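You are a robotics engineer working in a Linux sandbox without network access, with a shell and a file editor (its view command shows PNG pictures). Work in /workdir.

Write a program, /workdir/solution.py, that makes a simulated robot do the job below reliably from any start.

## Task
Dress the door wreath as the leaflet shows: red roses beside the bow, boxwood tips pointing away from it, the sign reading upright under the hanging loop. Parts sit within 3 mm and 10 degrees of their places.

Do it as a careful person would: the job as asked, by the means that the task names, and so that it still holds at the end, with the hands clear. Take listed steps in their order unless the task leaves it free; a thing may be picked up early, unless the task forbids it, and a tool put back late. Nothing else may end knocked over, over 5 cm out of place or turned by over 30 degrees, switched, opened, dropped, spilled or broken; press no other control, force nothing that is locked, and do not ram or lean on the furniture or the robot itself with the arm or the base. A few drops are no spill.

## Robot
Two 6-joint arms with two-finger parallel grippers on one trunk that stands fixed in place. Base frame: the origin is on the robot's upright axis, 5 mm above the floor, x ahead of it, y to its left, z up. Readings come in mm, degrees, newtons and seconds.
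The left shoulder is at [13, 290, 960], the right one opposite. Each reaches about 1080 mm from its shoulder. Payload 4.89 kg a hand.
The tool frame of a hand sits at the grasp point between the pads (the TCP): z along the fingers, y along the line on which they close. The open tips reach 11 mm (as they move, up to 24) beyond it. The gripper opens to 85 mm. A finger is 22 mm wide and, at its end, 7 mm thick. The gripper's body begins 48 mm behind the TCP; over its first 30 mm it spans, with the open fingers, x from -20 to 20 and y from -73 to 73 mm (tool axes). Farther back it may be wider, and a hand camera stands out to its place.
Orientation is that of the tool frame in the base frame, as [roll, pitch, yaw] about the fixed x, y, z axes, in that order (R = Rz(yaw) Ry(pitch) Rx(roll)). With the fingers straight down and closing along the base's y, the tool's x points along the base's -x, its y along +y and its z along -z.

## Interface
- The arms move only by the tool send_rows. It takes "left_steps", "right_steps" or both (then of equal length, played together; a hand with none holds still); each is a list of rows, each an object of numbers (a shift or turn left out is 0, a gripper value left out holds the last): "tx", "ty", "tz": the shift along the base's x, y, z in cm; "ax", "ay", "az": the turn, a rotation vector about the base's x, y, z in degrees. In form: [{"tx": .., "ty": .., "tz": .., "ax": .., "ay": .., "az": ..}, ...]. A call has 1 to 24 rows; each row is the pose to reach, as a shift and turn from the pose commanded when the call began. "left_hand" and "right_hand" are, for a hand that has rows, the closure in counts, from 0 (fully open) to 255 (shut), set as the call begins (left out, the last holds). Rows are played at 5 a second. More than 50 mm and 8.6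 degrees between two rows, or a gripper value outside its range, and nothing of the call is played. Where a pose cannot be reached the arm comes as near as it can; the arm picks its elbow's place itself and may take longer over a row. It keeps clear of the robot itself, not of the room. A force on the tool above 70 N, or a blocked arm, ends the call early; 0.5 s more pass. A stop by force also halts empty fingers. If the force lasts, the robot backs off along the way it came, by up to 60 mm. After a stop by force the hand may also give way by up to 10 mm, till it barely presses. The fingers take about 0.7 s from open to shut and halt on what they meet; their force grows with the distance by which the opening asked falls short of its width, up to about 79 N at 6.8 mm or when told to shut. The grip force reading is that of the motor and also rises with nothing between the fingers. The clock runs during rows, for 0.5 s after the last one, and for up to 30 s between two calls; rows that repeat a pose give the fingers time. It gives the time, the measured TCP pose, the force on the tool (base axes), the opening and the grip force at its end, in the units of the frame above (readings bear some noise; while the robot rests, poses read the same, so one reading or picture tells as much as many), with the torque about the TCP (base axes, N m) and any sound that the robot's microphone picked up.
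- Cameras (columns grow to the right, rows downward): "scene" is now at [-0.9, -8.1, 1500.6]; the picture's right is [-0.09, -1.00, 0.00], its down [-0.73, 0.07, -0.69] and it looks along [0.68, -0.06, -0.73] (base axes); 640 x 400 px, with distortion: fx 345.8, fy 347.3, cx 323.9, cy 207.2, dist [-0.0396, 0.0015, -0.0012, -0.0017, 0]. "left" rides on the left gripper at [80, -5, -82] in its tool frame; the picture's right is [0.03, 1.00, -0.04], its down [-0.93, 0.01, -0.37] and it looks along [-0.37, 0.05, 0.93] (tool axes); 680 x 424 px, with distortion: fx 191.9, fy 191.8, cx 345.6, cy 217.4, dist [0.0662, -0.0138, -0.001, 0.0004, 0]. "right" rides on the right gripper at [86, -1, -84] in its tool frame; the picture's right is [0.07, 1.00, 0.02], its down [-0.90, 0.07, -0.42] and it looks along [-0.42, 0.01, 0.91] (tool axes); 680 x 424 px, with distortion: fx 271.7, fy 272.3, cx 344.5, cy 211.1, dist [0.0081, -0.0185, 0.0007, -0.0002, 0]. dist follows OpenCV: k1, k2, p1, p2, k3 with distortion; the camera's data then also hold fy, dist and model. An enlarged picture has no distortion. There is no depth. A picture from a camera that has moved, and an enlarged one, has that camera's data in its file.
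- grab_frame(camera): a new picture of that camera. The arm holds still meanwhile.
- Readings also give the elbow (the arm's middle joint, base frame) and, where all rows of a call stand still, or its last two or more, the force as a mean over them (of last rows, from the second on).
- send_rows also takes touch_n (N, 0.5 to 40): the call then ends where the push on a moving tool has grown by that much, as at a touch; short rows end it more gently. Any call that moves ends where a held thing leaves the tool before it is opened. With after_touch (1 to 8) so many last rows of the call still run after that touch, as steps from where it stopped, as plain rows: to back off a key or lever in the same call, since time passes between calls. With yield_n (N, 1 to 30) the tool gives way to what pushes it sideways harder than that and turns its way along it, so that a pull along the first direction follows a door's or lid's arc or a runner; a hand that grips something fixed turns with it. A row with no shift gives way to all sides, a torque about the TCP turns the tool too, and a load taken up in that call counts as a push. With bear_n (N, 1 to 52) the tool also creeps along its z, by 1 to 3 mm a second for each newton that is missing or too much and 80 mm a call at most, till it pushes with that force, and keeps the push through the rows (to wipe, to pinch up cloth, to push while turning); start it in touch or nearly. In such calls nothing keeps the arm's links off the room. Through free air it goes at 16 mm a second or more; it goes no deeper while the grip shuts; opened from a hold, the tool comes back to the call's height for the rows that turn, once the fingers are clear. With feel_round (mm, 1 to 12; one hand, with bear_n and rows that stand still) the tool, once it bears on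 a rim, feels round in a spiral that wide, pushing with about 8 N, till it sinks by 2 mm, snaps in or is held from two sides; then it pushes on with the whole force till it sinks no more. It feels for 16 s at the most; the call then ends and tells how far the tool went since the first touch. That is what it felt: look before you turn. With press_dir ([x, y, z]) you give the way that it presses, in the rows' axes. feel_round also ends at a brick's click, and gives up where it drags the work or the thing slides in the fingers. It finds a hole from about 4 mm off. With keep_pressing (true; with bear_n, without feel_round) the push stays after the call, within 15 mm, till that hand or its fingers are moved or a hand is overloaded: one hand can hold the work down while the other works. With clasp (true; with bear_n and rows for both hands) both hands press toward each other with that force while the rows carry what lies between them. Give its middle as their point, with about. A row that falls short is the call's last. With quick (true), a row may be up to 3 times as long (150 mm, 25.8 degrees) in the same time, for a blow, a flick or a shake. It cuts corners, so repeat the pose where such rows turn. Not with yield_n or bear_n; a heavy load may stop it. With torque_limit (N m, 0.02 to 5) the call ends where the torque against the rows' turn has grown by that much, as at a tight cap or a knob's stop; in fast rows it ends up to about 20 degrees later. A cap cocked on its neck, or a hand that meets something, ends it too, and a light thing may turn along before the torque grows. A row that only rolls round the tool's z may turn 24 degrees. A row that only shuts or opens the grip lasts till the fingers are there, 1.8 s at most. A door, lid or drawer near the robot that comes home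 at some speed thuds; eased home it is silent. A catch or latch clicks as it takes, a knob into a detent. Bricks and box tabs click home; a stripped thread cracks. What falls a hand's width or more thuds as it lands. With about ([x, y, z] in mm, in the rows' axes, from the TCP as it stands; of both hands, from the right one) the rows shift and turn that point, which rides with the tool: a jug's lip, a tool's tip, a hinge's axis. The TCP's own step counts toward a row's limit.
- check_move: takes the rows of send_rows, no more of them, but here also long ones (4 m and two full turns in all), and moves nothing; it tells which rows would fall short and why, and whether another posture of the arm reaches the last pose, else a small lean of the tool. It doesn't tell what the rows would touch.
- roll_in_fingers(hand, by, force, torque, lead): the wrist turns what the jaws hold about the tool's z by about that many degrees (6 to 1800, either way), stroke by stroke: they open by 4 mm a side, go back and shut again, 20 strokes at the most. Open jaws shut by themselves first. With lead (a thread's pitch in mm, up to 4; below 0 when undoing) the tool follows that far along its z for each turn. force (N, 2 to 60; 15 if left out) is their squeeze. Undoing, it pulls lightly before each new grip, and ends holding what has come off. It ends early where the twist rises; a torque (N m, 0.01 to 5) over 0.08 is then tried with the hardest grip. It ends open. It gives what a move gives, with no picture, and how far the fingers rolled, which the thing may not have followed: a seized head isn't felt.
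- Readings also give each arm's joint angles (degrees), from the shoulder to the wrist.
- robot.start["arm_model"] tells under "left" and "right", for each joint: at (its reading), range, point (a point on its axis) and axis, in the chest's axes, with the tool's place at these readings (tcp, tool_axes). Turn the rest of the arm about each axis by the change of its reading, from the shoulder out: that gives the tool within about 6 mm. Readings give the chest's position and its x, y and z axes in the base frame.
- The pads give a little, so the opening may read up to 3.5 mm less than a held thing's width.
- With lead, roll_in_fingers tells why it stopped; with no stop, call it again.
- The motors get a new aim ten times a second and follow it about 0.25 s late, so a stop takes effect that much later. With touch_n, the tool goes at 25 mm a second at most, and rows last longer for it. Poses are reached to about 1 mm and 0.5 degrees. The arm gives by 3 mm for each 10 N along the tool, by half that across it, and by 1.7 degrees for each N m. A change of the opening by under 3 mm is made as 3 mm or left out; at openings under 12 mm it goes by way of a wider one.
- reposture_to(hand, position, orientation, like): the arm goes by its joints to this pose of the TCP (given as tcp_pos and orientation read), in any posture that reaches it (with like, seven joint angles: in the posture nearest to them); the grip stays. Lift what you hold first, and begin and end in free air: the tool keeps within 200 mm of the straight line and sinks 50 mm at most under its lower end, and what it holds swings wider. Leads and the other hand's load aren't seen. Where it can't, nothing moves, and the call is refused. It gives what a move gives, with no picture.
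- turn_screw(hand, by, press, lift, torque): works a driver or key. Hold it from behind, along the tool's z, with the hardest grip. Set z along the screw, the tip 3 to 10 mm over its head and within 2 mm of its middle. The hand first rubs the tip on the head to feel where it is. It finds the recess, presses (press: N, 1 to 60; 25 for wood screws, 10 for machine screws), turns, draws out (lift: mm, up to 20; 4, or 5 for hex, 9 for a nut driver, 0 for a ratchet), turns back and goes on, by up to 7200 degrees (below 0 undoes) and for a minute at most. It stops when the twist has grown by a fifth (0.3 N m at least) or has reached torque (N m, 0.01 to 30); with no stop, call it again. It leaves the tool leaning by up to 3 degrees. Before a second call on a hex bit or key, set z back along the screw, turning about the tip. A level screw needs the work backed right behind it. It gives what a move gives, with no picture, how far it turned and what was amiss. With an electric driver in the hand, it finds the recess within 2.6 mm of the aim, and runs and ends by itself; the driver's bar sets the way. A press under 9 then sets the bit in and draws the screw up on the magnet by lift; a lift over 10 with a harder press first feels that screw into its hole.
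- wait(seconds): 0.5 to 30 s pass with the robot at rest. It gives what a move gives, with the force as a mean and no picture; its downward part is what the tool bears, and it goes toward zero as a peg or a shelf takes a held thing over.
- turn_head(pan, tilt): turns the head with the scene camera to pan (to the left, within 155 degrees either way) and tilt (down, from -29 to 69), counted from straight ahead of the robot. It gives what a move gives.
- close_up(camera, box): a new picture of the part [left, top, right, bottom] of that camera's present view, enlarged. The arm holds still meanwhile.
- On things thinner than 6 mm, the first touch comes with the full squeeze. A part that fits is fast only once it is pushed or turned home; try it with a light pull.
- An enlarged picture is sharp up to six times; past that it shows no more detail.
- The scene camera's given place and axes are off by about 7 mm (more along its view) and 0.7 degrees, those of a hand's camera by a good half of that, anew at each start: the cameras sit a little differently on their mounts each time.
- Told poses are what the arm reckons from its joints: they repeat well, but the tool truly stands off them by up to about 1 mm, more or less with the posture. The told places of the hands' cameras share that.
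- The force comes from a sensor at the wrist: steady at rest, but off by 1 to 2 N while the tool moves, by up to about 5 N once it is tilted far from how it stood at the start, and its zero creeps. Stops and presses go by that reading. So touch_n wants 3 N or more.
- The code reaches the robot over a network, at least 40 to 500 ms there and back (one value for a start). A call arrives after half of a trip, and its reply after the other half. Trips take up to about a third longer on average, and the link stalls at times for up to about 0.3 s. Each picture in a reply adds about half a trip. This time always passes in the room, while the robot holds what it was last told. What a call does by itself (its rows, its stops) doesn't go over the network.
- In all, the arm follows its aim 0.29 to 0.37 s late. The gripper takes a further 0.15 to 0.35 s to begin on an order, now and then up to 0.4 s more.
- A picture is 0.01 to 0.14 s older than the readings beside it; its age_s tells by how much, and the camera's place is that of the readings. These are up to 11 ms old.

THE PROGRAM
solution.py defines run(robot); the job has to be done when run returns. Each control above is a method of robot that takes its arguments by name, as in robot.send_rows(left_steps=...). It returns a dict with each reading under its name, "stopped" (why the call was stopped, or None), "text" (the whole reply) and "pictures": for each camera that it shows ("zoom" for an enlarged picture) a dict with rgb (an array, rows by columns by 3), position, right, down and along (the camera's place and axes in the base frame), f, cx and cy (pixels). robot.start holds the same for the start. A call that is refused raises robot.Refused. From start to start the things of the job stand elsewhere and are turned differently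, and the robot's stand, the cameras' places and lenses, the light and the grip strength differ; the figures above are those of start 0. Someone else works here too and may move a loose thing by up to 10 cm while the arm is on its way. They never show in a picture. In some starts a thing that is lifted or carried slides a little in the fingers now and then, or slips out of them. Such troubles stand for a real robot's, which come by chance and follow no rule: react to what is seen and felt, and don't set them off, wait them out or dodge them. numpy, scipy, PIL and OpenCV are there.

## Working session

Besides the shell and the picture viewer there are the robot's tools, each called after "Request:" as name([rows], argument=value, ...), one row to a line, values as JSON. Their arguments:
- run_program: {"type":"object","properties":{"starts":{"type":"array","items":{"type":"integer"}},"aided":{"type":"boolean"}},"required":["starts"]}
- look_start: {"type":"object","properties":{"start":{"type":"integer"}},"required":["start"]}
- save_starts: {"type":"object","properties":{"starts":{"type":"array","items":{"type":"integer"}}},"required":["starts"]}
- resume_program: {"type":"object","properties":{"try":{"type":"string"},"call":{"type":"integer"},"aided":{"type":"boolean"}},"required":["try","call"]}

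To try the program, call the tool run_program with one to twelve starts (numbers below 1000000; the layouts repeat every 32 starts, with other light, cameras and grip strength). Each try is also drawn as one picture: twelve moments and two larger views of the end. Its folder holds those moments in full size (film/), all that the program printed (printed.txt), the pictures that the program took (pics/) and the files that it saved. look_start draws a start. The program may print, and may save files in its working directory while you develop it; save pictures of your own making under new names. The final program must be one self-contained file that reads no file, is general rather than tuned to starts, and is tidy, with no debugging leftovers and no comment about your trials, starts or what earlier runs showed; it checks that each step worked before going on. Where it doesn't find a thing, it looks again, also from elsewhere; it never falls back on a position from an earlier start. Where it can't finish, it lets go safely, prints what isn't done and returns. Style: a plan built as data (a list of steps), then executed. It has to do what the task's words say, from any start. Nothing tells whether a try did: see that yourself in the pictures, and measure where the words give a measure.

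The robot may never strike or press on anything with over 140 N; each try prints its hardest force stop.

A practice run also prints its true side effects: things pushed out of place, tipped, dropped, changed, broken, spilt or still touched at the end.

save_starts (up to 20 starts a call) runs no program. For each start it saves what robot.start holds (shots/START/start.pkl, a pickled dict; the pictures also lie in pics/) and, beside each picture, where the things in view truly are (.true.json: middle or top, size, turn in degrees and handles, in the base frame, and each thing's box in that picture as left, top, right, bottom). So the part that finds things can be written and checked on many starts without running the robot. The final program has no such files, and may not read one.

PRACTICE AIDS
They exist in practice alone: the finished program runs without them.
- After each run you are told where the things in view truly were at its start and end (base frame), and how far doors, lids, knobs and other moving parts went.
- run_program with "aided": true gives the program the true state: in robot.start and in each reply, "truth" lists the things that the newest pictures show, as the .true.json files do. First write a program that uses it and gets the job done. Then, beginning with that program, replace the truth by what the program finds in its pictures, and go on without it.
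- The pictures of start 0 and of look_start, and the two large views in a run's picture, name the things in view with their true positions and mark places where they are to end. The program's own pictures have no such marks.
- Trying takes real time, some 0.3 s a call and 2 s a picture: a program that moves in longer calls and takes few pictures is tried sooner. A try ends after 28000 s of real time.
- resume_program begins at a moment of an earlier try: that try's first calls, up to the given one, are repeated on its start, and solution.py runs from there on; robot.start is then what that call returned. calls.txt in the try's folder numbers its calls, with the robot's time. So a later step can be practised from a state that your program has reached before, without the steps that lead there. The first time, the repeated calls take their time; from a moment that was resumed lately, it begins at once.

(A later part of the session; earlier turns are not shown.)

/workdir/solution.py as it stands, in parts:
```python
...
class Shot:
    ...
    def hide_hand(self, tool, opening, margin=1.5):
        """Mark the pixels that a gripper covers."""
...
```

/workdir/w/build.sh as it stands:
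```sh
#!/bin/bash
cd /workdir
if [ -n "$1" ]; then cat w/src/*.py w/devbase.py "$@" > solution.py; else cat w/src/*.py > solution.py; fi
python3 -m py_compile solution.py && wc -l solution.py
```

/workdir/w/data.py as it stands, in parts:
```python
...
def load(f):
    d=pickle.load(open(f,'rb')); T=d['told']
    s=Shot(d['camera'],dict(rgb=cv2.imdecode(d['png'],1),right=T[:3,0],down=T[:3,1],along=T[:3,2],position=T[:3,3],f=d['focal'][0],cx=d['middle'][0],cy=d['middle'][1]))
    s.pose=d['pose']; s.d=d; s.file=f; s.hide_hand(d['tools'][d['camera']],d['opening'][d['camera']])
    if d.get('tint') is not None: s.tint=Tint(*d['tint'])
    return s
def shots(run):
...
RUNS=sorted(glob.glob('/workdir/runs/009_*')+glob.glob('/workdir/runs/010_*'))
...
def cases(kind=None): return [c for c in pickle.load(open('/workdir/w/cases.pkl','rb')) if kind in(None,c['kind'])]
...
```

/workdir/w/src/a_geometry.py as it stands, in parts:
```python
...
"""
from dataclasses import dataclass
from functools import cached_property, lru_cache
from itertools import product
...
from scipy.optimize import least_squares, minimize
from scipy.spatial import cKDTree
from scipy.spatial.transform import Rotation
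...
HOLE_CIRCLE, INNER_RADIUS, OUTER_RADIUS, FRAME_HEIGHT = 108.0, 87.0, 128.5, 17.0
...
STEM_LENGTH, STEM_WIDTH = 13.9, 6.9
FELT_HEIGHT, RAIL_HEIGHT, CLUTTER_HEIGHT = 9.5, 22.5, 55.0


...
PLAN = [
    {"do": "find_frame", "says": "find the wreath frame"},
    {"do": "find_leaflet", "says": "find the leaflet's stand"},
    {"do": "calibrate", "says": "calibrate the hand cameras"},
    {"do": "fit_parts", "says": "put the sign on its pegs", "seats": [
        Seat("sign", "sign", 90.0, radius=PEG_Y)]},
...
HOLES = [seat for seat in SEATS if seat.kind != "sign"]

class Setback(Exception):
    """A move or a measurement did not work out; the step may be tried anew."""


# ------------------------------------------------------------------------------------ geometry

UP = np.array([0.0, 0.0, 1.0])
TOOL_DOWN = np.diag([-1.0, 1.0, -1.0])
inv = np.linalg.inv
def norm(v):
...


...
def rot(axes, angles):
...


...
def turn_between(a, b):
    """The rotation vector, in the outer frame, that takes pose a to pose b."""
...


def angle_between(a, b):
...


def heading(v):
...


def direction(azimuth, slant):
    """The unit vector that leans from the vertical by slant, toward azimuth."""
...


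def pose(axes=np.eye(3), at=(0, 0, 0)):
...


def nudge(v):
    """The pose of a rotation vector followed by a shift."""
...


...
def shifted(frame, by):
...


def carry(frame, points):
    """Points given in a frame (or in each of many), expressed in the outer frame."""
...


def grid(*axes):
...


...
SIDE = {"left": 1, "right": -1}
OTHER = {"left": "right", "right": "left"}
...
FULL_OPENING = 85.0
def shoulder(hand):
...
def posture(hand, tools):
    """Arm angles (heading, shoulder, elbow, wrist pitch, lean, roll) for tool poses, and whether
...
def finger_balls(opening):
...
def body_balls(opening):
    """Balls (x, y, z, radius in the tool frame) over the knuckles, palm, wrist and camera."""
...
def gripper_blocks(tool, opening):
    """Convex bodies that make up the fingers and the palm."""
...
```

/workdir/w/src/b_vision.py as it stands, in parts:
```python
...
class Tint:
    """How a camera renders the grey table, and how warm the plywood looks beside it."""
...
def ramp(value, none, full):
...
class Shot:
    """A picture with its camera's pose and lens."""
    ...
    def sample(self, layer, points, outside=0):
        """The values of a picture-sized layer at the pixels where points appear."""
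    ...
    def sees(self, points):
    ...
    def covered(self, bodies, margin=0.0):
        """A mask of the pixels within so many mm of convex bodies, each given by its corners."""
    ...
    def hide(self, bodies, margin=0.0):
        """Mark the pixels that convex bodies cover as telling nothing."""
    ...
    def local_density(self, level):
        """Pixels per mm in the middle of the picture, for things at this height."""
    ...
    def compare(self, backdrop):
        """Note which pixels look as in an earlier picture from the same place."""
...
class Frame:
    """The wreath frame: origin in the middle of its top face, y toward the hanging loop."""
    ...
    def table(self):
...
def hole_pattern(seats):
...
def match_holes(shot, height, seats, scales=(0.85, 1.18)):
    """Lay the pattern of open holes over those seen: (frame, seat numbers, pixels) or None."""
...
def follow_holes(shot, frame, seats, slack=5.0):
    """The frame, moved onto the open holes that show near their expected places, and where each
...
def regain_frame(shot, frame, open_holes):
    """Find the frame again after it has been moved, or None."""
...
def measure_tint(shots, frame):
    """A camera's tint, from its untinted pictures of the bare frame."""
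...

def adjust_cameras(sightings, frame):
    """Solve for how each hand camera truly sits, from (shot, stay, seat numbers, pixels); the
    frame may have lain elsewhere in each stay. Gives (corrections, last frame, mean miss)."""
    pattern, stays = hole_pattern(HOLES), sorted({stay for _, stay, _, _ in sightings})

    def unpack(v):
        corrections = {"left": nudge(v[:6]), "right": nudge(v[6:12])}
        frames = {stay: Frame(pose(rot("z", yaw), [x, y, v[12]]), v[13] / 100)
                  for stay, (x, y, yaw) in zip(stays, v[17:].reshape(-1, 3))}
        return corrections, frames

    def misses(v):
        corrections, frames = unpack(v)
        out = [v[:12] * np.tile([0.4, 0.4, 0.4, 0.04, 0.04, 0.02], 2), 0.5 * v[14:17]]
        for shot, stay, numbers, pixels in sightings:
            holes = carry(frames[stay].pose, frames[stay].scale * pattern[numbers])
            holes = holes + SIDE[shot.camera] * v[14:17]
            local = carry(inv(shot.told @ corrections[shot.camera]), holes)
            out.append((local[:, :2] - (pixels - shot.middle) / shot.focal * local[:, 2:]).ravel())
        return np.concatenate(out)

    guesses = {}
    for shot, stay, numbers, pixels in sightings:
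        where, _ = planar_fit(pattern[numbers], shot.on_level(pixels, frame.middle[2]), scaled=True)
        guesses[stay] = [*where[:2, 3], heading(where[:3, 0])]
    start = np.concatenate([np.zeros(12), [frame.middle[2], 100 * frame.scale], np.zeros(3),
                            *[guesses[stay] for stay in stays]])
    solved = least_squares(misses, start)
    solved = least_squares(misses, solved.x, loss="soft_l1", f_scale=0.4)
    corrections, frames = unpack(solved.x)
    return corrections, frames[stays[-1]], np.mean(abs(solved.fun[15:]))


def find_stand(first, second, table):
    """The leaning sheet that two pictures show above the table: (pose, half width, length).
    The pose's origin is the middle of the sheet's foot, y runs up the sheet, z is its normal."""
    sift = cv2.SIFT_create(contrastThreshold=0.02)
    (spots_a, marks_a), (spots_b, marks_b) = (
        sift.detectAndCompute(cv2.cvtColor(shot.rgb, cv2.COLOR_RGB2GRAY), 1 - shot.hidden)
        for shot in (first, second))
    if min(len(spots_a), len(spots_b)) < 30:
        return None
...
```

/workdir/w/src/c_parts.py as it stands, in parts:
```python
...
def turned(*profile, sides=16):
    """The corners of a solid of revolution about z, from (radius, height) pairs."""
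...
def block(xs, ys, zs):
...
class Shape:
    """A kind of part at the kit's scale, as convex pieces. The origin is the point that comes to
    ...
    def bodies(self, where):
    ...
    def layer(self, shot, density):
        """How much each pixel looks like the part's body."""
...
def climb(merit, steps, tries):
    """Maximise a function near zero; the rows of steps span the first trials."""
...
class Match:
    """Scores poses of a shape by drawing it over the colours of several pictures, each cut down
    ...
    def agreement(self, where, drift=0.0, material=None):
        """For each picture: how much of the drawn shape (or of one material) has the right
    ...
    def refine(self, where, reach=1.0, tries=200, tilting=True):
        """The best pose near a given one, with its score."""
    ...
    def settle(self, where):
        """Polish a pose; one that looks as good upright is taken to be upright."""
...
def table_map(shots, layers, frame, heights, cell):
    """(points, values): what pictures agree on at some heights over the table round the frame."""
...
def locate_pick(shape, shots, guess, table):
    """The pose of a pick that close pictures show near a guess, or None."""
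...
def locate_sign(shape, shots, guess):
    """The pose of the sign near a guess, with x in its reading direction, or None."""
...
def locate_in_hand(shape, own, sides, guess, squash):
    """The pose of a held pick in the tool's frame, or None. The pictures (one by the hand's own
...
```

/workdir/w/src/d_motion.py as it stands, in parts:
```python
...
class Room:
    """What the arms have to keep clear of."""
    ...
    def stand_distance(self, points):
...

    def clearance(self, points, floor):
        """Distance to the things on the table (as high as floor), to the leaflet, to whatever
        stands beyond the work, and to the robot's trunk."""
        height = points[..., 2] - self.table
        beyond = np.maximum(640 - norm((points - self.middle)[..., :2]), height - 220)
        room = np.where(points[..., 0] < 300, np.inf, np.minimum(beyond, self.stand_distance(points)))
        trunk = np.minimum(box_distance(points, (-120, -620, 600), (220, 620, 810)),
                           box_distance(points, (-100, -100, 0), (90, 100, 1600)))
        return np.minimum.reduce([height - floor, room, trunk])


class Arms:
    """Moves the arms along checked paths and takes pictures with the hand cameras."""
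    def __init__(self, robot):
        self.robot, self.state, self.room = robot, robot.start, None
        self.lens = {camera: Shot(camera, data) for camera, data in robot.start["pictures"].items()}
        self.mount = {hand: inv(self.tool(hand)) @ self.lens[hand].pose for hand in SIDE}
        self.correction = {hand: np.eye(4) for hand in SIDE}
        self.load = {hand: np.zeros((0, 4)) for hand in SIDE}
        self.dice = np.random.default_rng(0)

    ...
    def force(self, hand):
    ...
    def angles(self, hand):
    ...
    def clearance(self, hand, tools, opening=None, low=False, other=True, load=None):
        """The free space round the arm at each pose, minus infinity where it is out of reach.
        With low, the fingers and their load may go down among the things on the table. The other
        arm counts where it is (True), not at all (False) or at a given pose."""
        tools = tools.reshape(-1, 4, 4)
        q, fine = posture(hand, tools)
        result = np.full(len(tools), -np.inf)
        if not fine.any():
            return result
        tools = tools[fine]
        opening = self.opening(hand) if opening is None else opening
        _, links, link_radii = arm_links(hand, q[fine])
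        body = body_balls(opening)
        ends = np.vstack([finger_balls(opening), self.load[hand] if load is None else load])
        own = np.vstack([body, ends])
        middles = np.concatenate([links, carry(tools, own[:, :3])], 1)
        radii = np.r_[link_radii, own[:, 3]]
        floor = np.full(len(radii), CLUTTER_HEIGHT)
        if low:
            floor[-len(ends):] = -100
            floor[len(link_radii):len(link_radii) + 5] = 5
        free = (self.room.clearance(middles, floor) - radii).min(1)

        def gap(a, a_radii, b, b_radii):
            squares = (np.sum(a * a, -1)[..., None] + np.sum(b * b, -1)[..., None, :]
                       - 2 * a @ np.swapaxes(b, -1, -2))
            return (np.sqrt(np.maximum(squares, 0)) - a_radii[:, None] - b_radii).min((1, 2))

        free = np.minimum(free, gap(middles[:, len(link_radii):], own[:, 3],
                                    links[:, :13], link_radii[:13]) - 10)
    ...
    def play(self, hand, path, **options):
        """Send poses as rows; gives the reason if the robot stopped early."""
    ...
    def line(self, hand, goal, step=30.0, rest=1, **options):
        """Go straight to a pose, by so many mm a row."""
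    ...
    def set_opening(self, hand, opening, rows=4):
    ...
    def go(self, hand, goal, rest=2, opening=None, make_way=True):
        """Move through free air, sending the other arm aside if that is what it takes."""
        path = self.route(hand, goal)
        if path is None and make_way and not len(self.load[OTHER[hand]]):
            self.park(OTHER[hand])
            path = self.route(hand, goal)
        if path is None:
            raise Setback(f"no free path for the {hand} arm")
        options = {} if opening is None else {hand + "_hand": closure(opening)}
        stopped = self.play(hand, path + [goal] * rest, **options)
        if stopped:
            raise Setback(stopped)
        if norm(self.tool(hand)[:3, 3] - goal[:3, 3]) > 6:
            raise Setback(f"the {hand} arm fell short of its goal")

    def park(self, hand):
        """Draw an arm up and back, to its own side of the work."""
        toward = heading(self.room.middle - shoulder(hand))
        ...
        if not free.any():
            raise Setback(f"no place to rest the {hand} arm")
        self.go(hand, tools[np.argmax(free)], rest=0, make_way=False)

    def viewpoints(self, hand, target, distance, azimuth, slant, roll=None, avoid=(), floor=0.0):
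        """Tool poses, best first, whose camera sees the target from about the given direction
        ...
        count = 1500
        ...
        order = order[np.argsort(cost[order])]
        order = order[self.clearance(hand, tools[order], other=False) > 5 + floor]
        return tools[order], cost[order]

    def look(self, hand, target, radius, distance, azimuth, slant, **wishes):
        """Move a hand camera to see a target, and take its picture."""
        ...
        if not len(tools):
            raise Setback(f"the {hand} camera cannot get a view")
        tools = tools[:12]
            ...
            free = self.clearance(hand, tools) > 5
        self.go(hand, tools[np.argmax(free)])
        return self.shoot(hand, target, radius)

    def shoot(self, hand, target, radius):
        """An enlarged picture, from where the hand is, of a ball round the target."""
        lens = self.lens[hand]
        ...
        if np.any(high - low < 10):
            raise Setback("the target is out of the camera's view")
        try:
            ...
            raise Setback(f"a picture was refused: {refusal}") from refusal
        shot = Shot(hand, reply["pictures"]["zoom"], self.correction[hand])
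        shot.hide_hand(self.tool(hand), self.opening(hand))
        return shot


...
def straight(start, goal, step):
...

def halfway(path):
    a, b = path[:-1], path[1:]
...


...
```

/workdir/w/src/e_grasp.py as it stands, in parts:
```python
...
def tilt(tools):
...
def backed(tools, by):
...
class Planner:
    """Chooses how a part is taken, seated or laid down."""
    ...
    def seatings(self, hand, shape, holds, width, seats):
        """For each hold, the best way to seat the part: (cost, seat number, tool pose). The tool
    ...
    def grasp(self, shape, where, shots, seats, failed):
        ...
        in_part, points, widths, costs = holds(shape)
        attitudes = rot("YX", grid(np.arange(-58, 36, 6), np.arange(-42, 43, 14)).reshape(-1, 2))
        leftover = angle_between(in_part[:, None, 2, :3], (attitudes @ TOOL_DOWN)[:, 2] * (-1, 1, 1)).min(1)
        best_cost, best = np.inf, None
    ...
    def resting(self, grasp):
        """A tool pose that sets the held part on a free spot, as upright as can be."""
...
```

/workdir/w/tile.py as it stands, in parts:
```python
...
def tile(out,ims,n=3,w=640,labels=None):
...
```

```bash
cd /workdir; python3 - <<'E'
p='w/src/e_grasp.py'; s=open(p).read()
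s=s.replace("np.arange(-58, 36, 6)","np.arange(-32, 59, 6)").replace("(attitudes @ TOOL_DOWN)[:, 2] * (-1, 1, 1))","(attitudes @ TOOL_DOWN)[:, 2])")
open(p,'w').write(s)
p='w/src/d_motion.py'; s=open(p).read()
s=s.replace('''    def clearance(self, points, floor):''','''    def sheet_patches(self):
        """The leaflet's face, as small convex bodies."""
        if self.stand is None:
            return []
        sheet, half, length = self.stand
        xs, ys = np.linspace(-half, half, 7), np.linspace(12, length, 5)
        return [carry(sheet, block(xs[i:i + 2], ys[j:j + 2], [0])) for i, j in np.ndindex(6, 4)]

    def clearance(self, points, floor):''')
s=s.replace("        self.load = {","        self.tint = {hand: Tint() for hand in SIDE}\n        self.load = {")
s=s.replace('''            floor[-len(ends):] = -100
            floor[len(link_radii):len(link_radii) + 5] = 5
''','''            floor[len(link_radii):], floor[-len(ends):] = 3, -100
''').replace("With low, the fingers and their load may go","With low, the hand and its load may go")
s=s.replace('''        shot = Shot(hand, reply["pictures"]["zoom"], self.correction[hand])
        shot.hide_hand(self.tool(hand), self.opening(hand))
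        return shot
''','''        shot = Shot(hand, reply["pictures"]["zoom"], self.correction[hand], self.tint[hand])
        for arm in SIDE:
            fingers = shot.covered(gripper_blocks(self.tool(arm), self.opening(arm)), 1.5)
            if arm == holder:
                shot.screened = fingers
            else:
                shot.hidden |= fingers
        if holder is None:
            shot.hide(self.room.sheet_patches())
            shot.hide([middle + radius * carry(pose(shot.pose[:3, :3]), turned((1, 0)))
                       for middle, radius in zip(*self.balls(OTHER[hand], self.tool(OTHER[hand])))])
        else:
            shot.pose = inv(self.tool(holder)) @ shot.pose
        return shot

    def station(self, holder):
        """Where one hand shows its load to the other's camera: (holder's poses, onlooker's pose).
        The holder points down and rolls; the onlooker sees the load level, between its fingers."""
        onlooker, options = OTHER[holder], []
        for _ in range(40):
            offset = self.dice.normal(size=3) * (90, 90, 0)
            spot = np.array([*self.room.middle[:2], self.room.table + 128]) + offset
            facing = posture(holder, pose(TOOL_DOWN, spot))[0][0, 0]
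            shown = pose(rot("z", facing + np.array([-114, -38, 38, 114])) @ TOOL_DOWN, spot)
            if self.clearance(holder, np.concatenate([shown, shifted(shown, 50 * UP)]), other=False,
                              load=np.array([[0, 0, 0, 60.0]])).min() < 5:
                continue
            azimuth, dip, away = self.dice.uniform((0, 30, 200), (360, 42, 260), (120, 3)).T
            sight = direction(azimuth, 90)
            axes = rot("ZY", np.column_stack([azimuth, 90 + dip]))
            tools = pose(axes, spot - 28 * UP - sight * away[:, None]) @ pose(at=-self.mount[onlooker][:3, 3])
            free = np.min([self.clearance(onlooker, tools, FULL_OPENING, other=there)
                           for there in [*shown, *halfway(shown), *shifted(shown[::3], 50 * UP)]], axis=0)
            q = posture(onlooker, tools)[0]
            beyond = spot + sight[:, None] * np.arange(50, 600, 50)[:, None]
            cost = (away / 60 + norm(offset) / 80 + norm(q[:, 3:5]) / 40 + ramp(free, 25, 5)
                    + 2 * ramp(self.room.stand_distance(beyond).min(1), 90, 0))
            cost[free < 5] = np.inf
            options.append((cost.min(), shown, tools[np.argmin(cost)]))
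        cost, shown, watching = min(options, key=itemgetter(0), default=(np.inf, None, None))
        if not np.isfinite(cost):
            raise Setback("no room to show a part to the other camera")
        return shown, watching
''')
s=s.replace('''    def shoot(self, hand, target, radius):
        """An enlarged picture, from where the hand is, of a ball round the target."""''','''    def shoot(self, hand, target, radius, holder=None):
        """An enlarged picture, from where the hand is, of a ball round the target. A picture of
        what a hand (the holder) has in its fingers gets its pose in that tool's frame."""''')
open(p,'w').write(s)
p='w/data.py'; s=open(p).read()
s=s.replace("s.pose=d['pose']; s.d=d; s.file=f; s.hide_hand(d['tools'][d['camera']],d['opening'][d['camera']])","""s.pose=d['pose']; s.d=d; s.file=f
    if 'hidden' in d: s.hidden=cv2.imdecode(d['hidden'],0); s.screened=cv2.imdecode(d['screened'],0)
    else: s.hide(gripper_blocks(d['tools'][d['camera']],d['opening'][d['camera']]),1.5)""")
open(p,'w').write(s)
E
cat > w/src/f_job.py <<'E'


# ------------------------------------------------------------------------------------ the job


class Job:
    """The steps of the plan, and what they have found out so far."""
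    TRIES_PER_PART = 6

    def __init__(self, robot):
        self.robot, self.arms = robot, Arms(robot)
        self.frame = self.grasp = None
        self.leaflet_shots, self.overview, self.failed = [], [], []
        self.seated, self.stations = {}, {}

    def hands_for(self, point):
        """Both hands, the one that reaches a point more easily first."""
        return sorted(SIDE, key=lambda hand: abs(norm((point - shoulder(hand))[:2]) - 560))

    def toward_robot(self, hand, point):
        return heading(shoulder(hand) - point)

    def open_holes(self):
        return [seat for seat in HOLES if seat not in self.seated]

    def seated_bodies(self, but=None):
        return [body for seat, shape in self.seated.items() if seat != but
                for body in shape.bodies(self.frame.seat(seat))]

    def views(self, target, radius, distance, directions):
        """Pictures of a target from (azimuth, slant) pairs, counted from the robot's side."""
        shots = []
        for azimuth, slant in directions:
            for hand in self.hands_for(target):
                with suppress(NoWay):
                    shots.append(self.arms.look(
                        hand, target, radius, distance, self.toward_robot(hand, target) + azimuth,
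                        slant, avoid=[shot.pose[:3, 3] - target for shot in shots]))
                    break
        if len(shots) < max(len(directions) - 1, 1):
            raise NoWay("no camera can get a view")
        return shots

    # ---- finding the work

    def find_frame(self, step):
        """Find the ring from afar, then its holes from above."""
        arms = self.arms
        ahead = np.mean([arms.tool(hand)[:3, 3] for hand in SIDE], axis=0) * (1, 1, 0) + DESK_HEIGHT * UP
        shots = list(arms.lens.values())
        for pan in (-35, 35, 0, None):
            for score, middle in sorted((find_ring(shot, ahead, 550) for shot in shots),
                                        key=itemgetter(0), reverse=True):
                arms.room = Room(middle, middle[2] - FRAME_HEIGHT)
                for slant in (10, 25) if score > 0.03 else ():
                    with suppress(NoWay):
                        shot, = self.views(middle, 190, 390, [(0, slant)])
                        match = match_holes(shot, middle[2], HOLES)
                        if match:
                            self.frame = match[0]
                            return
            if pan is not None:
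                arms.state = self.robot.turn_head(pan=pan, tilt=45)
                shots = [Shot("scene", self.robot.grab_frame(camera="scene")["pictures"]["scene"])]
        raise Setback("no wreath frame in view")

    def find_leaflet(self, step):
        """The leaflet stands tall behind the frame, so the arms have to know where."""
        arms, hand = self.arms, self.hands_for(self.frame.middle)[0]
        for aside in (0, 30, -30):
            back = heading(self.frame.pose[:3, 1]) + aside
            target = self.frame.middle + 290 * direction(back, 90) + 110 * UP
            first = arms.look(hand, target, 300, 430, back + 168, 42)
            second = arms.look(hand, target, 300, 430, heading(first.pose[:3, 3] - target) + 24, 42)
            self.leaflet_shots = first, second
            arms.room.stand = find_stand(first, second, self.frame.table)
            if arms.room.stand:
                return
        raise Setback("the leaflet does not show")

    def calibrate(self, step):
        arms, sightings = self.arms, []
        arms.correction = {hand: np.eye(4) for hand in SIDE}
        views = [(0, 5, 330, 0, (0, 0)), (60, 28, 190, 100, (45, 0)), (0, 8, 150, 20, (0, -55)),
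                 (-60, 28, 190, -100, (-45, 0)), (0, 38, 230, 0, (0, 40))]
        for hand in self.hands_for(self.frame.middle):
            for azimuth, slant, distance, roll, aim in views:
                home = self.toward_robot(hand, self.frame.middle)
                target = self.frame.middle + rot("z", home + 90) @ [*aim, 0]
                shot = arms.look(hand, target, 170, distance, home + azimuth, slant, roll=roll)
                match = match_holes(shot, self.frame.middle[2], HOLES, scales=(0.75, 1.3))
                if match:
                    sightings.append((shot, *match[1:]))
                    self.frame = match[0]
        shots = {hand: [shot for shot, _, _ in sightings if shot.camera == hand] for hand in SIDE}
        if min(map(len, shots.values())) < 4:
            raise Setback("too few pictures show the frame's holes")
        correction, frame, miss = adjust_cameras(sightings, self.frame)
        log("calib", miss * 10, frame.middle, frame.scale * 100, frame.table, heading(frame.pose[:3, 0]))
        if miss > 0.35:
            raise Setback("the pictures of the frame disagree")
        arms.correction, self.frame = correction, frame
        for shot in (*shots["left"], *shots["right"], *self.leaflet_shots):
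            shot.pose = shot.told @ correction[shot.camera]
        arms.tint = {hand: measure_tint(shots[hand], frame) for hand in SIDE}
        arms.room.middle, arms.room.table = frame.middle, frame.table
        arms.room.stand = find_stand(*self.leaflet_shots, frame.table) or arms.room.stand

    def survey(self, wide=False):
        """Take overview pictures of the table on both sides of the frame."""
        across = self.arms.room.stand[0][:3, 0]
        back = np.cross(UP, across)
        self.overview = []
        places = [(-270, -20), (280, -20)] + wide * [(420, -120), (60, -130), (-330, -160), (0, 60)]
        for x, y in places:
            with suppress(NoWay):
                self.overview += self.views(self.arms.room.middle + x * across + y * back, 290, 380,
                                            [(0, 5), (self.arms.dice.uniform(-90, 90), 30)])
        if not self.overview:
            raise Setback("no overview of the table")
        for shot in self.overview:
            shot.hide(self.seated_bodies(), 4)

    def refind_frame(self, hand=None):
        """Look at the frame from above and follow it if it has been moved."""
        hand = hand or self.hands_for(self.frame.middle)[0]
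        for slant in (5, 20):
            shot = self.arms.look(hand, self.frame.middle, 220, 330,
                                  self.toward_robot(hand, self.frame.middle), slant)
            if self.grasp and self.grasp.hand == hand:
                shot.hide(self.grasp.shape.bodies(self.arms.tool(hand) @ self.grasp.held), 3)
            frame, holes = follow_holes(shot, self.frame, self.open_holes(), slack=3.0)
            if 2 * len(holes) < len(self.open_holes()):
                frame = regain_frame(shot, self.frame, self.open_holes())
            if frame:
                log("frame", frame.middle - self.frame.middle, turn_between(self.frame.pose, frame.pose)[2], len(holes))
                self.frame = frame
                return
        raise Setback("the frame is not where it was")

    def examine(self, shape, guess):
        """Look at a part from several sides: (pose or None, pictures)."""
        middle = carry(guess, shape.middle)
        if shape.name == "sign":
            shots = self.views(middle, 160, 260, [(0, 0), (90, 32), (-90, 32)])
        else:
            shots = self.views(middle, shape.radius + 50, 190, [(110, 42), (0, 42), (-110, 42), (0, 0)])
        for shot in shots:
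            shot.hide(self.seated_bodies(), 2)
        if shape.name == "sign":
            return locate_sign(shape, shots, guess), shots
        return locate_pick(shape, shots, guess, self.frame.table), shots

    def find_part(self, shape, hint):
        """Find a loose part of this kind, first where it was just left: (pose, pictures)."""
        spot = spot_sign if shape.name == "sign" else spot_picks

        def guesses():
            if hint is not None:
                yield hint
            elif self.overview:
                yield from spot(shape, self.overview, self.frame)[:1]
            for wide in (False, True):
                self.survey(wide)
                yield from spot(shape, self.overview, self.frame)[:2 + wide]

        for guess in guesses():
            log("guess", shape.name, carry(guess, shape.middle))
            with suppress(NoWay):
                where, shots = self.examine(shape, guess)
                if where is not None:
                    return where, shots
        raise Setback(f"no loose {shape.name} in view")

    # ---- handling a part

    def raise_hand(self, hand, along_fingers=0.0):
        """Leave the things on the table: back along the fingers, then straight up."""
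        arms = self.arms
        tool = arms.tool(hand)
        back = backed(tool, along_fingers)
        path = straight(tool, back, 9)[1:] if along_fingers else [shifted(tool, z * UP) for z in (4, 10, 18)]
        path += straight(path[-1], self.over(hand, path[-1]), 25)[1:]
        return arms.play(hand, path + path[-1:])

    def over(self, hand, tool, opening=None):
        """A pose, raised till the hand and its load are above the things on the table."""
        opening = self.arms.opening(hand) if opening is None else opening
        balls = np.vstack([finger_balls(opening), body_balls(opening), self.arms.load[hand]])
        lowest = np.min(carry(tool, balls[:, :3])[:, 2] - balls[:, 3])
        return shifted(tool, max(self.frame.table + CLUTTER_HEIGHT + 4 - lowest, 0) * UP)

    def aim(self, hand, goal, step=20.0):
        """Go straight to a pose, and once more if the arm has not quite got there."""
        for _ in range(2):
            stopped = self.arms.line(hand, goal, step, rest=2)
            if stopped:
                raise Setback(stopped)
            if norm((self.arms.tool(hand) - goal)[:3, 3]) < 0.3:
                return

    def feel_to(self, hand, goal, step, force):
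        """Move straight on till the goal or a touch; gives the distance left."""
        stopped = self.arms.line(hand, goal, step, rest=1, touch_n=force)
        log("feel", (self.arms.tool(hand) - goal)[:3, 3], self.arms.force(hand), stopped)
        return norm((self.arms.tool(hand) - goal)[:3, 3])

    def pick(self, grasp, where):
        """Take a part that is still where it was seen, lift it and see that it came along."""
        arms, hand, shape = self.arms, grasp.hand, grasp.shape
        near = backed(grasp.tool, 25)
        arms.go(hand, self.over(hand, near, grasp.opening), opening=grasp.opening, rest=4)
        shot = arms.shoot(hand, carry(where, shape.middle), shape.radius + 20)
        match = Match(shape, [shot], carry(where, shape.corners), 15)
        _, moved = climb(lambda v: match.score(shifted(where, v)), np.diag([4.0, 4.0, 0.0])[:2], 60)
        log("hover", moved, match.agreement(where)[:, 0] * 100)
        if match.agreement(where)[0, 0] < 0.5 or norm(moved) > 5:
            raise Setback(f"the {shape.name} is no longer where it was seen")
        self.aim(hand, near)
        if self.feel_to(hand, grasp.tool, 4.0, 4.0) > 2.5:
            self.failed.append(grasp.tool)
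            self.raise_hand(hand, 20)
            raise Setback(f"the fingers met something on their way to the {shape.name}")
        self.grasp, arms.load[hand] = grasp, shape.balls(grasp.held)
        arms.set_opening(hand, grasp.width - (5 if shape.kind.soft else 8), rows=6)
        log("grip", grasp.width, arms.opening(hand), arms.state[hand + "_grasp_force"], arms.force(hand))
        self.raise_hand(hand)
        for picture in self.overview:
            picture.hide(shape.bodies(where), 5)
        if not self.still_held():
            self.failed.append(grasp.tool)
            raise Setback(f"the {shape.name} did not come along")

    def own_view(self):
        hand, shape = self.grasp.hand, self.grasp.shape
        middle = carry(self.arms.tool(hand) @ self.grasp.held, shape.middle)
        return self.arms.shoot(hand, middle, 2 * shape.radius, holder=hand)

    def still_held(self):
        """Whether the hand's camera shows the part between the fingers; if not, it is given up."""
        grasp = self.grasp
        match = Match(grasp.shape, [self.own_view()], carry(grasp.held, grasp.shape.corners), 12)
        _, where = match.refine(grasp.held, 0.7, tries=60)
        cover = match.agreement(where)[0, 0]
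        log("held", cover * 100)
        if cover < 0.5:
            self.forget_load()
            self.overview = []
        return self.grasp is not None

    def forget_load(self):
        self.arms.load[self.grasp.hand], self.grasp = np.zeros((0, 4)), None

    def measure_sign(self):
        """Find how the sign sits in the fingers; the hand's own camera looks down on it."""
        grasp = self.grasp
        match = Match(grasp.shape, [self.own_view()], carry(grasp.held, grasp.shape.corners), 10, density=2)
        held = grasp.held
        for reach in (1.0, -0.3):
            steps = reach * np.array([[0, 2, 0, 0, 0, 0], [0, 0, 1, 0, 0, 0], [0, 0, 0, 2, 0, 0],
                                      [0, 0, 0, 0, 1, 0], [0, 0, 0, 0, 0, 1]])
            held = held @ nudge(climb(lambda v: match.score(held @ nudge(v)), steps, 200)[1])
        log("sign in hand", (inv(grasp.held) @ held)[:3, 3], turn_between(grasp.held, held), match.agreement(held)[:, 0] * 100)
        return held if match.agreement(held)[0, 0] > 0.8 else None

    def measure_pick(self):
        """Find how a pick sits in the fingers, by showing it to the other hand's camera."""
        arms, grasp = self.arms, self.grasp
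        hand, onlooker, shape = grasp.hand, OTHER[grasp.hand], grasp.shape
        if hand not in self.stations:
            self.stations[hand] = arms.station(hand)
        shown, watching = self.stations[hand]
        shown = shown[::-1] if arms.angles(hand)[5] > 0 else shown
        target, radius = shown[0, :3, 3] - 20 * UP, 42
        if arms.clearance(hand, shifted(shown[0], 50 * UP))[0] < 0:
            arms.park(onlooker)
        arms.go(hand, shifted(shown[0], 50 * UP), rest=0)
        arms.go(onlooker, watching, opening=FULL_OPENING, rest=4)
        backdrop, sides = arms.shoot(onlooker, target, radius, holder=hand), []
        for tool in shown:
            if arms.play(hand, rolled(arms.tool(hand), tool) + [tool] * 2):
                return None
            sides.append(arms.shoot(onlooker, target, radius, holder=hand))
            sides[-1].compare(backdrop)
        squash = min(arms.opening(hand) / grasp.width, 1) if shape.kind.soft else 1
        return locate_in_hand(shape, self.own_view(), sides, grasp.held, squash)

    def measure(self):
        grasp = self.grasp
        for _ in range(2):
            held = self.measure_sign() if grasp.shape.name == "sign" else self.measure_pick()
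            if held is not None:
                grasp.held, self.arms.load[grasp.hand] = held, grasp.shape.balls(held)
                check_held(self)
                return
            self.stations.pop(grasp.hand, None)
            if not self.still_held():
                raise Setback(f"the {grasp.shape.name} slipped out of the fingers")
        raise Setback(f"the {grasp.shape.name} could not be measured in the fingers")

    def sight_seat(self, seat, tool):
        """Hover near a seat, turned as for seating, and measure where it is: its pose, or None."""
        arms, grasp = self.arms, self.grasp
        hand, target = grasp.hand, self.frame.seat(seat)[:3, 3]
        offsets = grid(np.arange(-75, 76, 15), np.arange(-75, 76, 15), (0, 25, 50)).reshape(-1, 3)
        if seat.kind == "sign":
            offsets = offsets + 70 * UP
        tools = shifted(self.over(hand, tool), offsets)
        cameras = tools @ arms.mount[hand]
        load = self.own_outline()
        shown = load.sees(carry(inv(tools), target + turned((9, 0))).reshape(-1, 3)).reshape(len(tools), -1)
        cost = norm(offsets) / 40 + (angle_between(cameras[:, :3, 3] - target, UP) / 22) ** 2
        cost += 20 * (seat.kind != "sign") * ~shown.all(1)
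        cost[arms.clearance(hand, tools, other=False) < 0] = np.inf
        hover = tools[np.argmin(cost)]
        if min(arms.clearance(hand, hover)[0], arms.clearance(hand, tool, low=True)[0]) < 0:
            arms.park(OTHER[hand])
        arms.go(hand, hover, rest=3)
        shot = arms.shoot(hand, target, 400 if seat.kind == "sign" else 85)
        shot.hide(grasp.shape.bodies(arms.tool(hand) @ grasp.held), 1)
        frame, holes = follow_holes(shot, self.frame, self.open_holes())
        log("seat", frame.middle - self.frame.middle, turn_between(self.frame.pose, frame.pose)[2], len(holes), holes.get(seat, target) - target)
        if seat not in holes and len(holes) < 3:
            return None
        self.frame = frame
        return pose(frame.seat(seat)[:3, :3], holes.get(seat, frame.seat(seat)[:3, 3]))

    def own_outline(self):
        """An empty picture of the holding hand's camera, in the tool's frame, in which the fingers
        and their load are marked as hidden."""
        hand = self.grasp.hand
        blank = copy(self.arms.lens[hand])
        blank.pose, blank.hidden = self.arms.mount[hand] @ self.arms.correction[hand], 0 * blank.hidden
        blank.hide(gripper_blocks(np.eye(4), self.arms.opening(hand))
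                   + self.grasp.shape.bodies(self.grasp.held), 4)
        return blank

    def insert(self, tool, place):
        """Lower the part by feel, trying a little to each side if it lands on a rim."""
        grasp = self.grasp
        short = (inv(place) @ tool @ grasp.held)[2, 3]
        travel = grasp.shape.scale * STEM_LENGTH - short
        for offset in [np.zeros(3), *(1.8 * direction(heading(tool[:3, 1]) + np.array([90, 270, 0, 180]), 90))]:
            goal = shifted(tool, offset)
            self.aim(grasp.hand, shifted(goal, (travel + 4) * UP))
            check_aim(self, place)
            if self.feel_to(grasp.hand, goal, 1.6, 5.0) < travel - 6:
                return True
            self.aim(grasp.hand, shifted(goal, (travel + 4) * UP), step=5)
        return False

    def release(self, by):
        hand, width = self.grasp.hand, self.grasp.width
        self.arms.set_opening(hand, max(width, self.arms.opening(hand)) + by, rows=6)
        self.forget_load()
        self.raise_hand(hand, 25)

    def lay_down(self):
        """Set the held part on a free spot; gives the pose it was left in."""
        arms, grasp = self.arms, self.grasp
        tool = Planner(arms, self.frame, self.overview, self.seated_bodies()).resting(grasp)
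        if arms.clearance(grasp.hand, tool, low=True)[0] < 0:
            arms.park(OTHER[grasp.hand])
        arms.go(grasp.hand, self.over(grasp.hand, tool))
        self.aim(grasp.hand, shifted(tool, 14 * UP))
        self.feel_to(grasp.hand, shifted(tool, -UP), 2.5, 3.5)
        where = arms.tool(grasp.hand) @ grasp.held
        self.release(8)
        return where

    def seat_part(self, seats):
        """Bring the held part to one of the seats; gives that seat, or None if this hold won't do."""
        grasp = self.grasp
        for _ in range(2):
            self.measure()
            for _ in range(3):
                planner = Planner(self.arms, self.frame, self.overview, self.seated_bodies())
                width = grasp.width if grasp.shape.kind.soft else self.arms.opening(grasp.hand)
                (cost,), (number,), (tool,) = planner.seatings(
                    grasp.hand, grasp.shape, inv(grasp.held)[None], width, seats)
                log("seating", seats[number].name, cost, tilt(tool))
                if not np.isfinite(cost):
                    return None
                planned = self.frame.seat(seats[number])
                place = self.sight_seat(seats[number], tool)
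                if place is not None:
                    break
                self.refind_frame(grasp.hand)
            else:
                raise Setback(f"the hole for the {seats[number].name} does not show")
            tool = place @ inv(planned) @ tool
            self.arms.go(grasp.hand, self.over(grasp.hand, tool), rest=0)
            if self.insert(tool, place):
                self.release(Planner.RELEASE)
                return seats[number]
            self.raise_hand(grasp.hand)
        return None

    def sits(self, shape, seat):
        """Whether pictures show the part lying in its seat."""
        place = self.frame.seat(seat)
        middle = carry(place, shape.middle)
        shots = self.views(middle, shape.radius + 30, 150 + shape.radius, [(70, 35), (-70, 35)])
        for shot in shots:
            shot.screened = shot.covered(self.seated_bodies(but=seat))
        match = Match(shape, shots, carry(place, shape.corners), 15, density=1.6)
        where = match.settle(place)
        cover = match.agreement(where)[0]
        miss = carry(where, shape.middle) - middle
        twist = 0 if shape.kind.round else turn_between(place, where)[2]
        log("sits", seat.name, miss, twist, angle_between(where[:3, 2], UP), cover * 100)
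        return cover.min() > 0.65 and norm(miss) < 5 and angle_between(where[:3, 2], UP) < 600 / max(shape.radius, 50) and abs(twist) < 10

    # ---- dressing the wreath

    def fit_parts(self, step):
        """Fill the step's seats, one part after the other."""
        shape = Shape(step["seats"][0].kind, self.frame.scale)
        hint, tries = None, 0
        while seats := [seat for seat in step["seats"] if seat not in self.seated]:
            tries += 1
            try:
                where, shots = self.find_part(shape, hint)
                check_found(shape, where)
                hint = None
                planner = Planner(self.arms, self.frame, self.overview, self.seated_bodies())
                self.pick(planner.grasp(shape, where, shots, seats, self.failed), where)
                seat = self.seat_part(seats) if self.grasp.direct else None
                if seat is None:
                    hint = self.lay_down()
                elif self.sits(shape, seat):
                    self.seated[seat], self.failed, tries = shape, [], 0
                else:
                    hint = self.frame.seat(seat)
            except Setback as setback:
                log("SETBACK", setback)
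                hint = self.recover()
            if tries >= self.TRIES_PER_PART:
                raise Setback(f"the {seats[0].name} would not go into place")

    def recover(self):
        """After a setback: put down what is held and get both hands above the table's things."""
        for hand in SIDE:
            if self.frame and self.over(hand, self.arms.tool(hand))[2, 3] > self.arms.tool(hand)[2, 3] + 6:
                self.raise_hand(hand)
        if self.grasp and self.still_held():
            return self.lay_down()
        self.overview = []
        return None

    def check_wreath(self, step):
        for hand in SIDE:
            self.arms.park(hand)


def run(robot):
    job = Job(robot)
    for number, step in enumerate(PLAN):
        for _ in range(2):
            try:
                getattr(job, step["do"])(step)
                break
            except Setback as setback:
                reason = setback
                log("STEP SETBACK", setback)
        else:
            print(f"Stopped because {reason}. Not done: "
                  + "; ".join(later["says"] for later in PLAN[number:]) + ".")
            return
    print("The wreath is dressed.")
E
python3 - <<'E'
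p='/workdir/w/src/a_geometry.py'; s=open(p).read()
s=s.replace("from dataclasses","from contextlib import suppress\nfrom copy import copy\nfrom dataclasses").replace("cached_property, lru_cache","cached_property").replace("import cKDTree","import ConvexHull")
s=s.replace('''

# ------------------------------------------------------------------------------------ geometry''','''

class NoWay(Setback):
    """An arm cannot get where it is wanted; nothing has been touched."""


# ------------------------------------------------------------------------------------ geometry''')
s=s.replace("FELT_HEIGHT, RAIL_HEIGHT, CLUTTER_HEIGHT = 9.5, 22.5, 55.0\n","FELT_HEIGHT, RAIL_HEIGHT = 9.5, 22.5\n\nCLUTTER_HEIGHT = 55.0  # the hands travel above this, clear of what lies on the table\nDESK_HEIGHT = 760.0  # a usual desk, only to aim the first look; the true height is measured\n")
open(p,'w').write(s)
p='/workdir/w/src/d_motion.py'; s=open(p).read()
for t in ['f"no free path','f"no place to rest','f"the {hand} camera cannot','"the target is out','"no room to show']: s=s.replace('Setback('+t,'NoWay('+t)
s=s.replace('''def halfway(''','''def rolled(start, goal):
    """Rows to a goal; those that only roll the tool may be longer."""
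    if norm((goal - start)[:3, 3]) > 2:
        return straight(start, goal, 30)[1:]
    angle = turn_between(start, goal) @ start[:3, 2]
    return list(start @ pose(rot("z", np.linspace(0, angle, int(abs(angle) / 20) + 2)[1:])))


def halfway(''')
s=s.replace("        self.go(hand, tools[np.argmax(free)])\n        return","        self.go(hand, tools[np.argmax(free)], opening=None if len(self.load[hand]) else FULL_OPENING)\n        return")
s=s.replace("self.clearance(hand, tools[order], other=False) > 5 + floor","self.clearance(hand, tools[order], FULL_OPENING, other=False) > 5").replace(", avoid=(), floor=0.0)",", avoid=())")
open(p,'w').write(s)
p='/workdir/w/src/f_job.py'; s=open(p).read()
s=s.replace("            if arms.play(hand, rolled(arms.tool(hand), tool) + [tool] * 2):","            path = rolled(arms.tool(hand), tool)\n            if arms.play(hand, path + path[-1:] * 2):")
open(p,'w').write(s)
p='/workdir/w/src/b_vision.py'; s=open(p).read()
a=s.index('def adjust_cameras'); b=s.index('def find_stand')
s=s[:a]+'''def adjust_cameras(sightings, frame):
    """Solve for how each hand camera truly sits, from (shot, hole numbers, pixels) triples.
    Gives (corrections, frame, mean miss in mm)."""
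    pattern = hole_pattern(HOLES)

    def unpack(v):
        return ({"left": nudge(v[:6]), "right": nudge(v[6:12])},
                Frame(pose(rot("z", v[18]), v[15:18]), v[19] / 100))

    def misses(v):
        corrections, frame = unpack(v)
        out = [v[:12] * np.tile([0.4, 0.4, 0.4, 0.04, 0.04, 0.02], 2), 0.5 * v[12:15]]
        for shot, numbers, pixels in sightings:
            holes = carry(frame.pose, frame.scale * pattern[numbers]) + SIDE[shot.camera] * v[12:15]
            local = carry(inv(shot.told @ corrections[shot.camera]), holes)
            out.append((local[:, :2] - (pixels - shot.middle) / shot.focal * local[:, 2:]).ravel())
        return np.concatenate(out)

    start = np.r_[np.zeros(15), frame.middle, heading(frame.pose[:3, 0]), 100 * frame.scale]
    solved = least_squares(misses, least_squares(misses, start).x, loss="soft_l1", f_scale=0.4)
    return (*unpack(solved.x), np.mean(abs(solved.fun[15:])))


'''+s[b:]
open(p,'w').write(s)
E
cat > w/devbase.py <<'E'

# ---- development only
import pickle, time, traceback
np.set_printoptions(precision=1, suppress=True, linewidth=170)
DEV = dict(n=0, tag='', truth=None, pics=0, t0=time.time(), log=open('log.txt','w'), brief=[])
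def _fmt(v):
    if isinstance(v,(tuple,list,np.ndarray)) and np.ndim(v): return '['+' '.join(_fmt(x) for x in v)+']'
    if isinstance(v,(float,np.floating,np.ndarray)): return ('%.0f' if abs(v)>=50 else '%.1f')%v
    return str(v)
def log(*a):
    DEV['log'].write('%d/%d s%d '%(DEV['job'].arms.state['clock'],time.time()-DEV['t0'],DEV['n'])+' '.join(_fmt(v) for v in a)+'\n'); DEV['log'].flush()
    if 'SETBACK' in a[0]: print(int(DEV['job'].arms.state['clock']),*a)
_shoot = Arms.shoot
def dev_shoot(self, hand, target, radius, holder=None):
    shot = _shoot(self, hand, target, radius, holder); job=DEV['job']; png=lambda im:cv2.imencode('.png', im)[1]
    d = dict(camera=hand, png=png(shot.rgb), hidden=png(shot.hidden), screened=png(shot.screened), told=shot.told, pose=shot.pose, focal=shot.focal, middle=shot.middle,
             tools={h: self.tool(h) for h in SIDE}, opening={h: self.opening(h) for h in SIDE}, target=target, truth=DEV['truth'], holder=holder,
             frame=None if job.frame is None else (job.frame.pose, job.frame.scale), tag=[f.name for f in traceback.extract_stack() if hasattr(Job,f.name) and f.name not in('views','__init__')][-1], clock=self.state['clock'],
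             tint=(shot.tint.grey,shot.tint.wood), stand=self.room.stand if self.room else None, seated=[s.name for s in job.seated],
             grasp=job.grasp and dict(name=job.grasp.shape.name,held=job.grasp.held,width=job.grasp.width,hand=job.grasp.hand))
    pickle.dump(d, open(f"s{DEV['n']:03d}.pkl", 'wb')); DEV['n'] += 1
    return shot
Arms.shoot = dev_shoot
_init = Job.__init__
def dev_init(self, robot):
    DEV['job'] = self; _init(self, robot)
Job.__init__ = dev_init
class Timeout(BaseException): pass
class Spy:
    def __init__(s, robot): s._r = robot; s.start = robot.start; s.Refused = robot.Refused; s.calls = 0
    def __getattr__(s, name):
        def call(**kw):
            s.calls += 1
            if time.time()-DEV['t0']>LIMIT: raise Timeout()
            r = getattr(s._r, name)(**kw); DEV['truth'] = r.get('truth')
            if r.get('stopped') and 'touch_n' not in kw: log('stopped',r['stopped'])
            for k,v in r.items():
                if 'sound' in k or 'microphone' in k: log('SOUND',k,v)
            return r
        return call
_BOX=dict(red=(0,0,3),cream=(0,0,3),berry=(0,0,4.7),boxwood=(1.5,0,5.5),bow=(0,-14,5),sign=(0,0,3.9))
def _cmp(tag,shape,where):
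    if not DEV['truth']: return
    c=carry(where,shape.scale*np.array(_BOX[shape.name])); T=[t for t in DEV['truth'] if shape.name in t['name']]
    if T:
        t=min(T,key=lambda t:norm(c-t['centre'])); log('  true',tag,c-t['centre'],'tilt',angle_between(where[:3,2],UP),t['tilt'],'' if shape.kind.round else (heading(where[:3,0])-t['yaw']+90)%180-90)
def check_found(shape,where): _cmp('found',shape,where)
def check_held(job): _cmp('held',job.grasp.shape,job.arms.tool(job.grasp.hand)@job.grasp.held)
def check_aim(job,place): pass
LIMIT=1500
_run=run
def run(robot):
    try: _run(Spy(robot))
    except Timeout: print('TIMEOUT')
    except Exception: print(traceback.format_exc()[-900:])
    print('seated',len(DEV['job'].seated),'real',int(time.time()-DEV['t0']),'cpu',int(time.process_time()),'pics',DEV['n'])
E
echo "LIMIT=420" > w/dev_short.py; echo "" > w/dev_full.py
cat > w/t_survey.py <<'E'
import sys; sys.path.insert(0,'/workdir/w')
from data import *
import data; data.log=lambda *a:print('   ',*a)
for r in RUNS:
    S=shots(r); F=Frame(*S[-1].d['frame']); O=[s for s in S if s.d['tag']=='survey']; T=start_truth(int(r.split('start')[1]))
    corr={c:[inv(s.told)@s.pose for s in S[13:] if s.camera==c][0] for c in SIDE}
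    for s in S[1:3]: s.pose=s.told@corr[s.camera]
    room=Room(F.middle,F.table); room.stand=find_stand(S[1],S[2],F.table)
    for s in O: s.hide(room.sheet_patches())
    o=r[-2:]; t0=time.time()
    for name in KINDS:
        sh=Shape(name,F.scale); G=(spot_sign if name=='sign' else spot_picks)(sh,O,F); o+=' |'+name[:3]
        for g in G:
            p=carry(g,sh.middle); t=min(T,key=lambda t:norm(p-t['centre'])); d=norm(p-t['centre']); o+=' %s%d'%(t['name'][:2] if d<30 else '?',d)
        if name=='sign':
            V=[s for s in S if s.d['tag'][:3]=='wel']; data.log=lambda *a:globals().update(L=a); W=locate_sign(sh,V,G[0]); t=[t for t in T if 'sign' in t['name']][0]
            o+=f" {None if W is None else (carry(W,sh.middle)-t['centre']).round().astype(int)} {int(L[-1])} {W is not None and int((heading(W[:3,0])-t['yaw']+90)%360-90)}"
    print(o,'%.1f'%(time.time()-t0))
E
python3 w/t_survey.py
```

```text
18 |red re4 re1 ?34 ve26 be3 |cre cr12 cr2 cr21 ?348 ?124 |ber be11 re16 be8 re1 re14 |box bo16 bo22 bo15 bo8 |bow ve4 re17 re16 be22 |sig we29 [0 0 0] 56 0 1.0Traceback (most recent call last):
  File "/workdir/w/t_survey.py", line 16, in <module>
    V=[s for s in S if s.d['tag'][:3]=='wel']; data.log=lambda *a:globals().update(L=a); W=locate_sign(sh,V,G[0]); t=[t for t in T if 'sign' in t['name']][0]
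                                                                                                            ~^^^
IndexError: list index out of range
```

```bash
cd /workdir; sed -i "s/T=start_truth(int(r.split('start')\[1\]))/T=[t for s in O for t in s.d['truth']]+start_truth(int(r.split('start')[1]))+[c['truth'] for c in cases() if c['run']==r[-2:]]/" w/t_survey.py; python3 w/t_survey.py
```

```text
18 |red re4 re1 ?34 ve26 be3 |cre cr12 cr2 cr21 ?348 ?124 |ber be11 re16 be8 re1 re14 |box bo16 bo22 bo15 bo8 |bow ve4 re17 re16 be22 |sig we29 [0 0 0] 56 0 1.0Traceback (most recent call last):
  File "/workdir/w/t_survey.py", line 16, in <module>
    V=[s for s in S if s.d['tag'][:3]=='wel']; data.log=lambda *a:globals().update(L=a); W=locate_sign(sh,V,G[0]); t=[t for t in T if 'sign' in t['name']][0]
                                                                                                            ~^^^
IndexError: list index out of range
```

```bash
cd /workdir; grep -n "T=" w/t_survey.py | cut -c1-250; python3 - <<'E'
import sys; sys.path.insert(0,'/workdir/w')
from data import *
print({c['truth']['name'] for c in cases()})
E
```

```text
5:    S=shots(r); F=Frame(*S[-1].d['frame']); O=[s for s in S if s.d['tag']=='survey']; T=[t for s in O for t in s.d['truth']]+start_truth(int(r.split('start')[1]))+[c['truth'] for c in cases() if c['run']==r[-2:]]
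{'berry pick', 'welcome sign', 'cream felt rose', 'boxwood pick', 'velvet bow pick', 'red felt rose'}
```

```bash
cd /workdir; python3 - <<'E'
import sys; sys.path.insert(0,'/workdir/w')
from data import *
ims=[]
for r in RUNS[:2]:
    S=shots(r); F=Frame(*S[-1].d['frame']); O=[s for s in S if s.d['tag']=='survey']; sh=Shape('sign',F.scale)
    for s in O:
        P,v=table_map([s],[sh.layer(s,s.local_density(F.table))],F,[22.5],3.0)
        im=s.sample(s.rgb,P[:,:,0])[...,::-1].copy(); im[v[...,0]>.25]=(0,255,255); im[~s.sees(P[:,:,0])]//=3; ims.append(im)
tile('w/a.png',ims,4,400)
E
```

```text
(no output)
```

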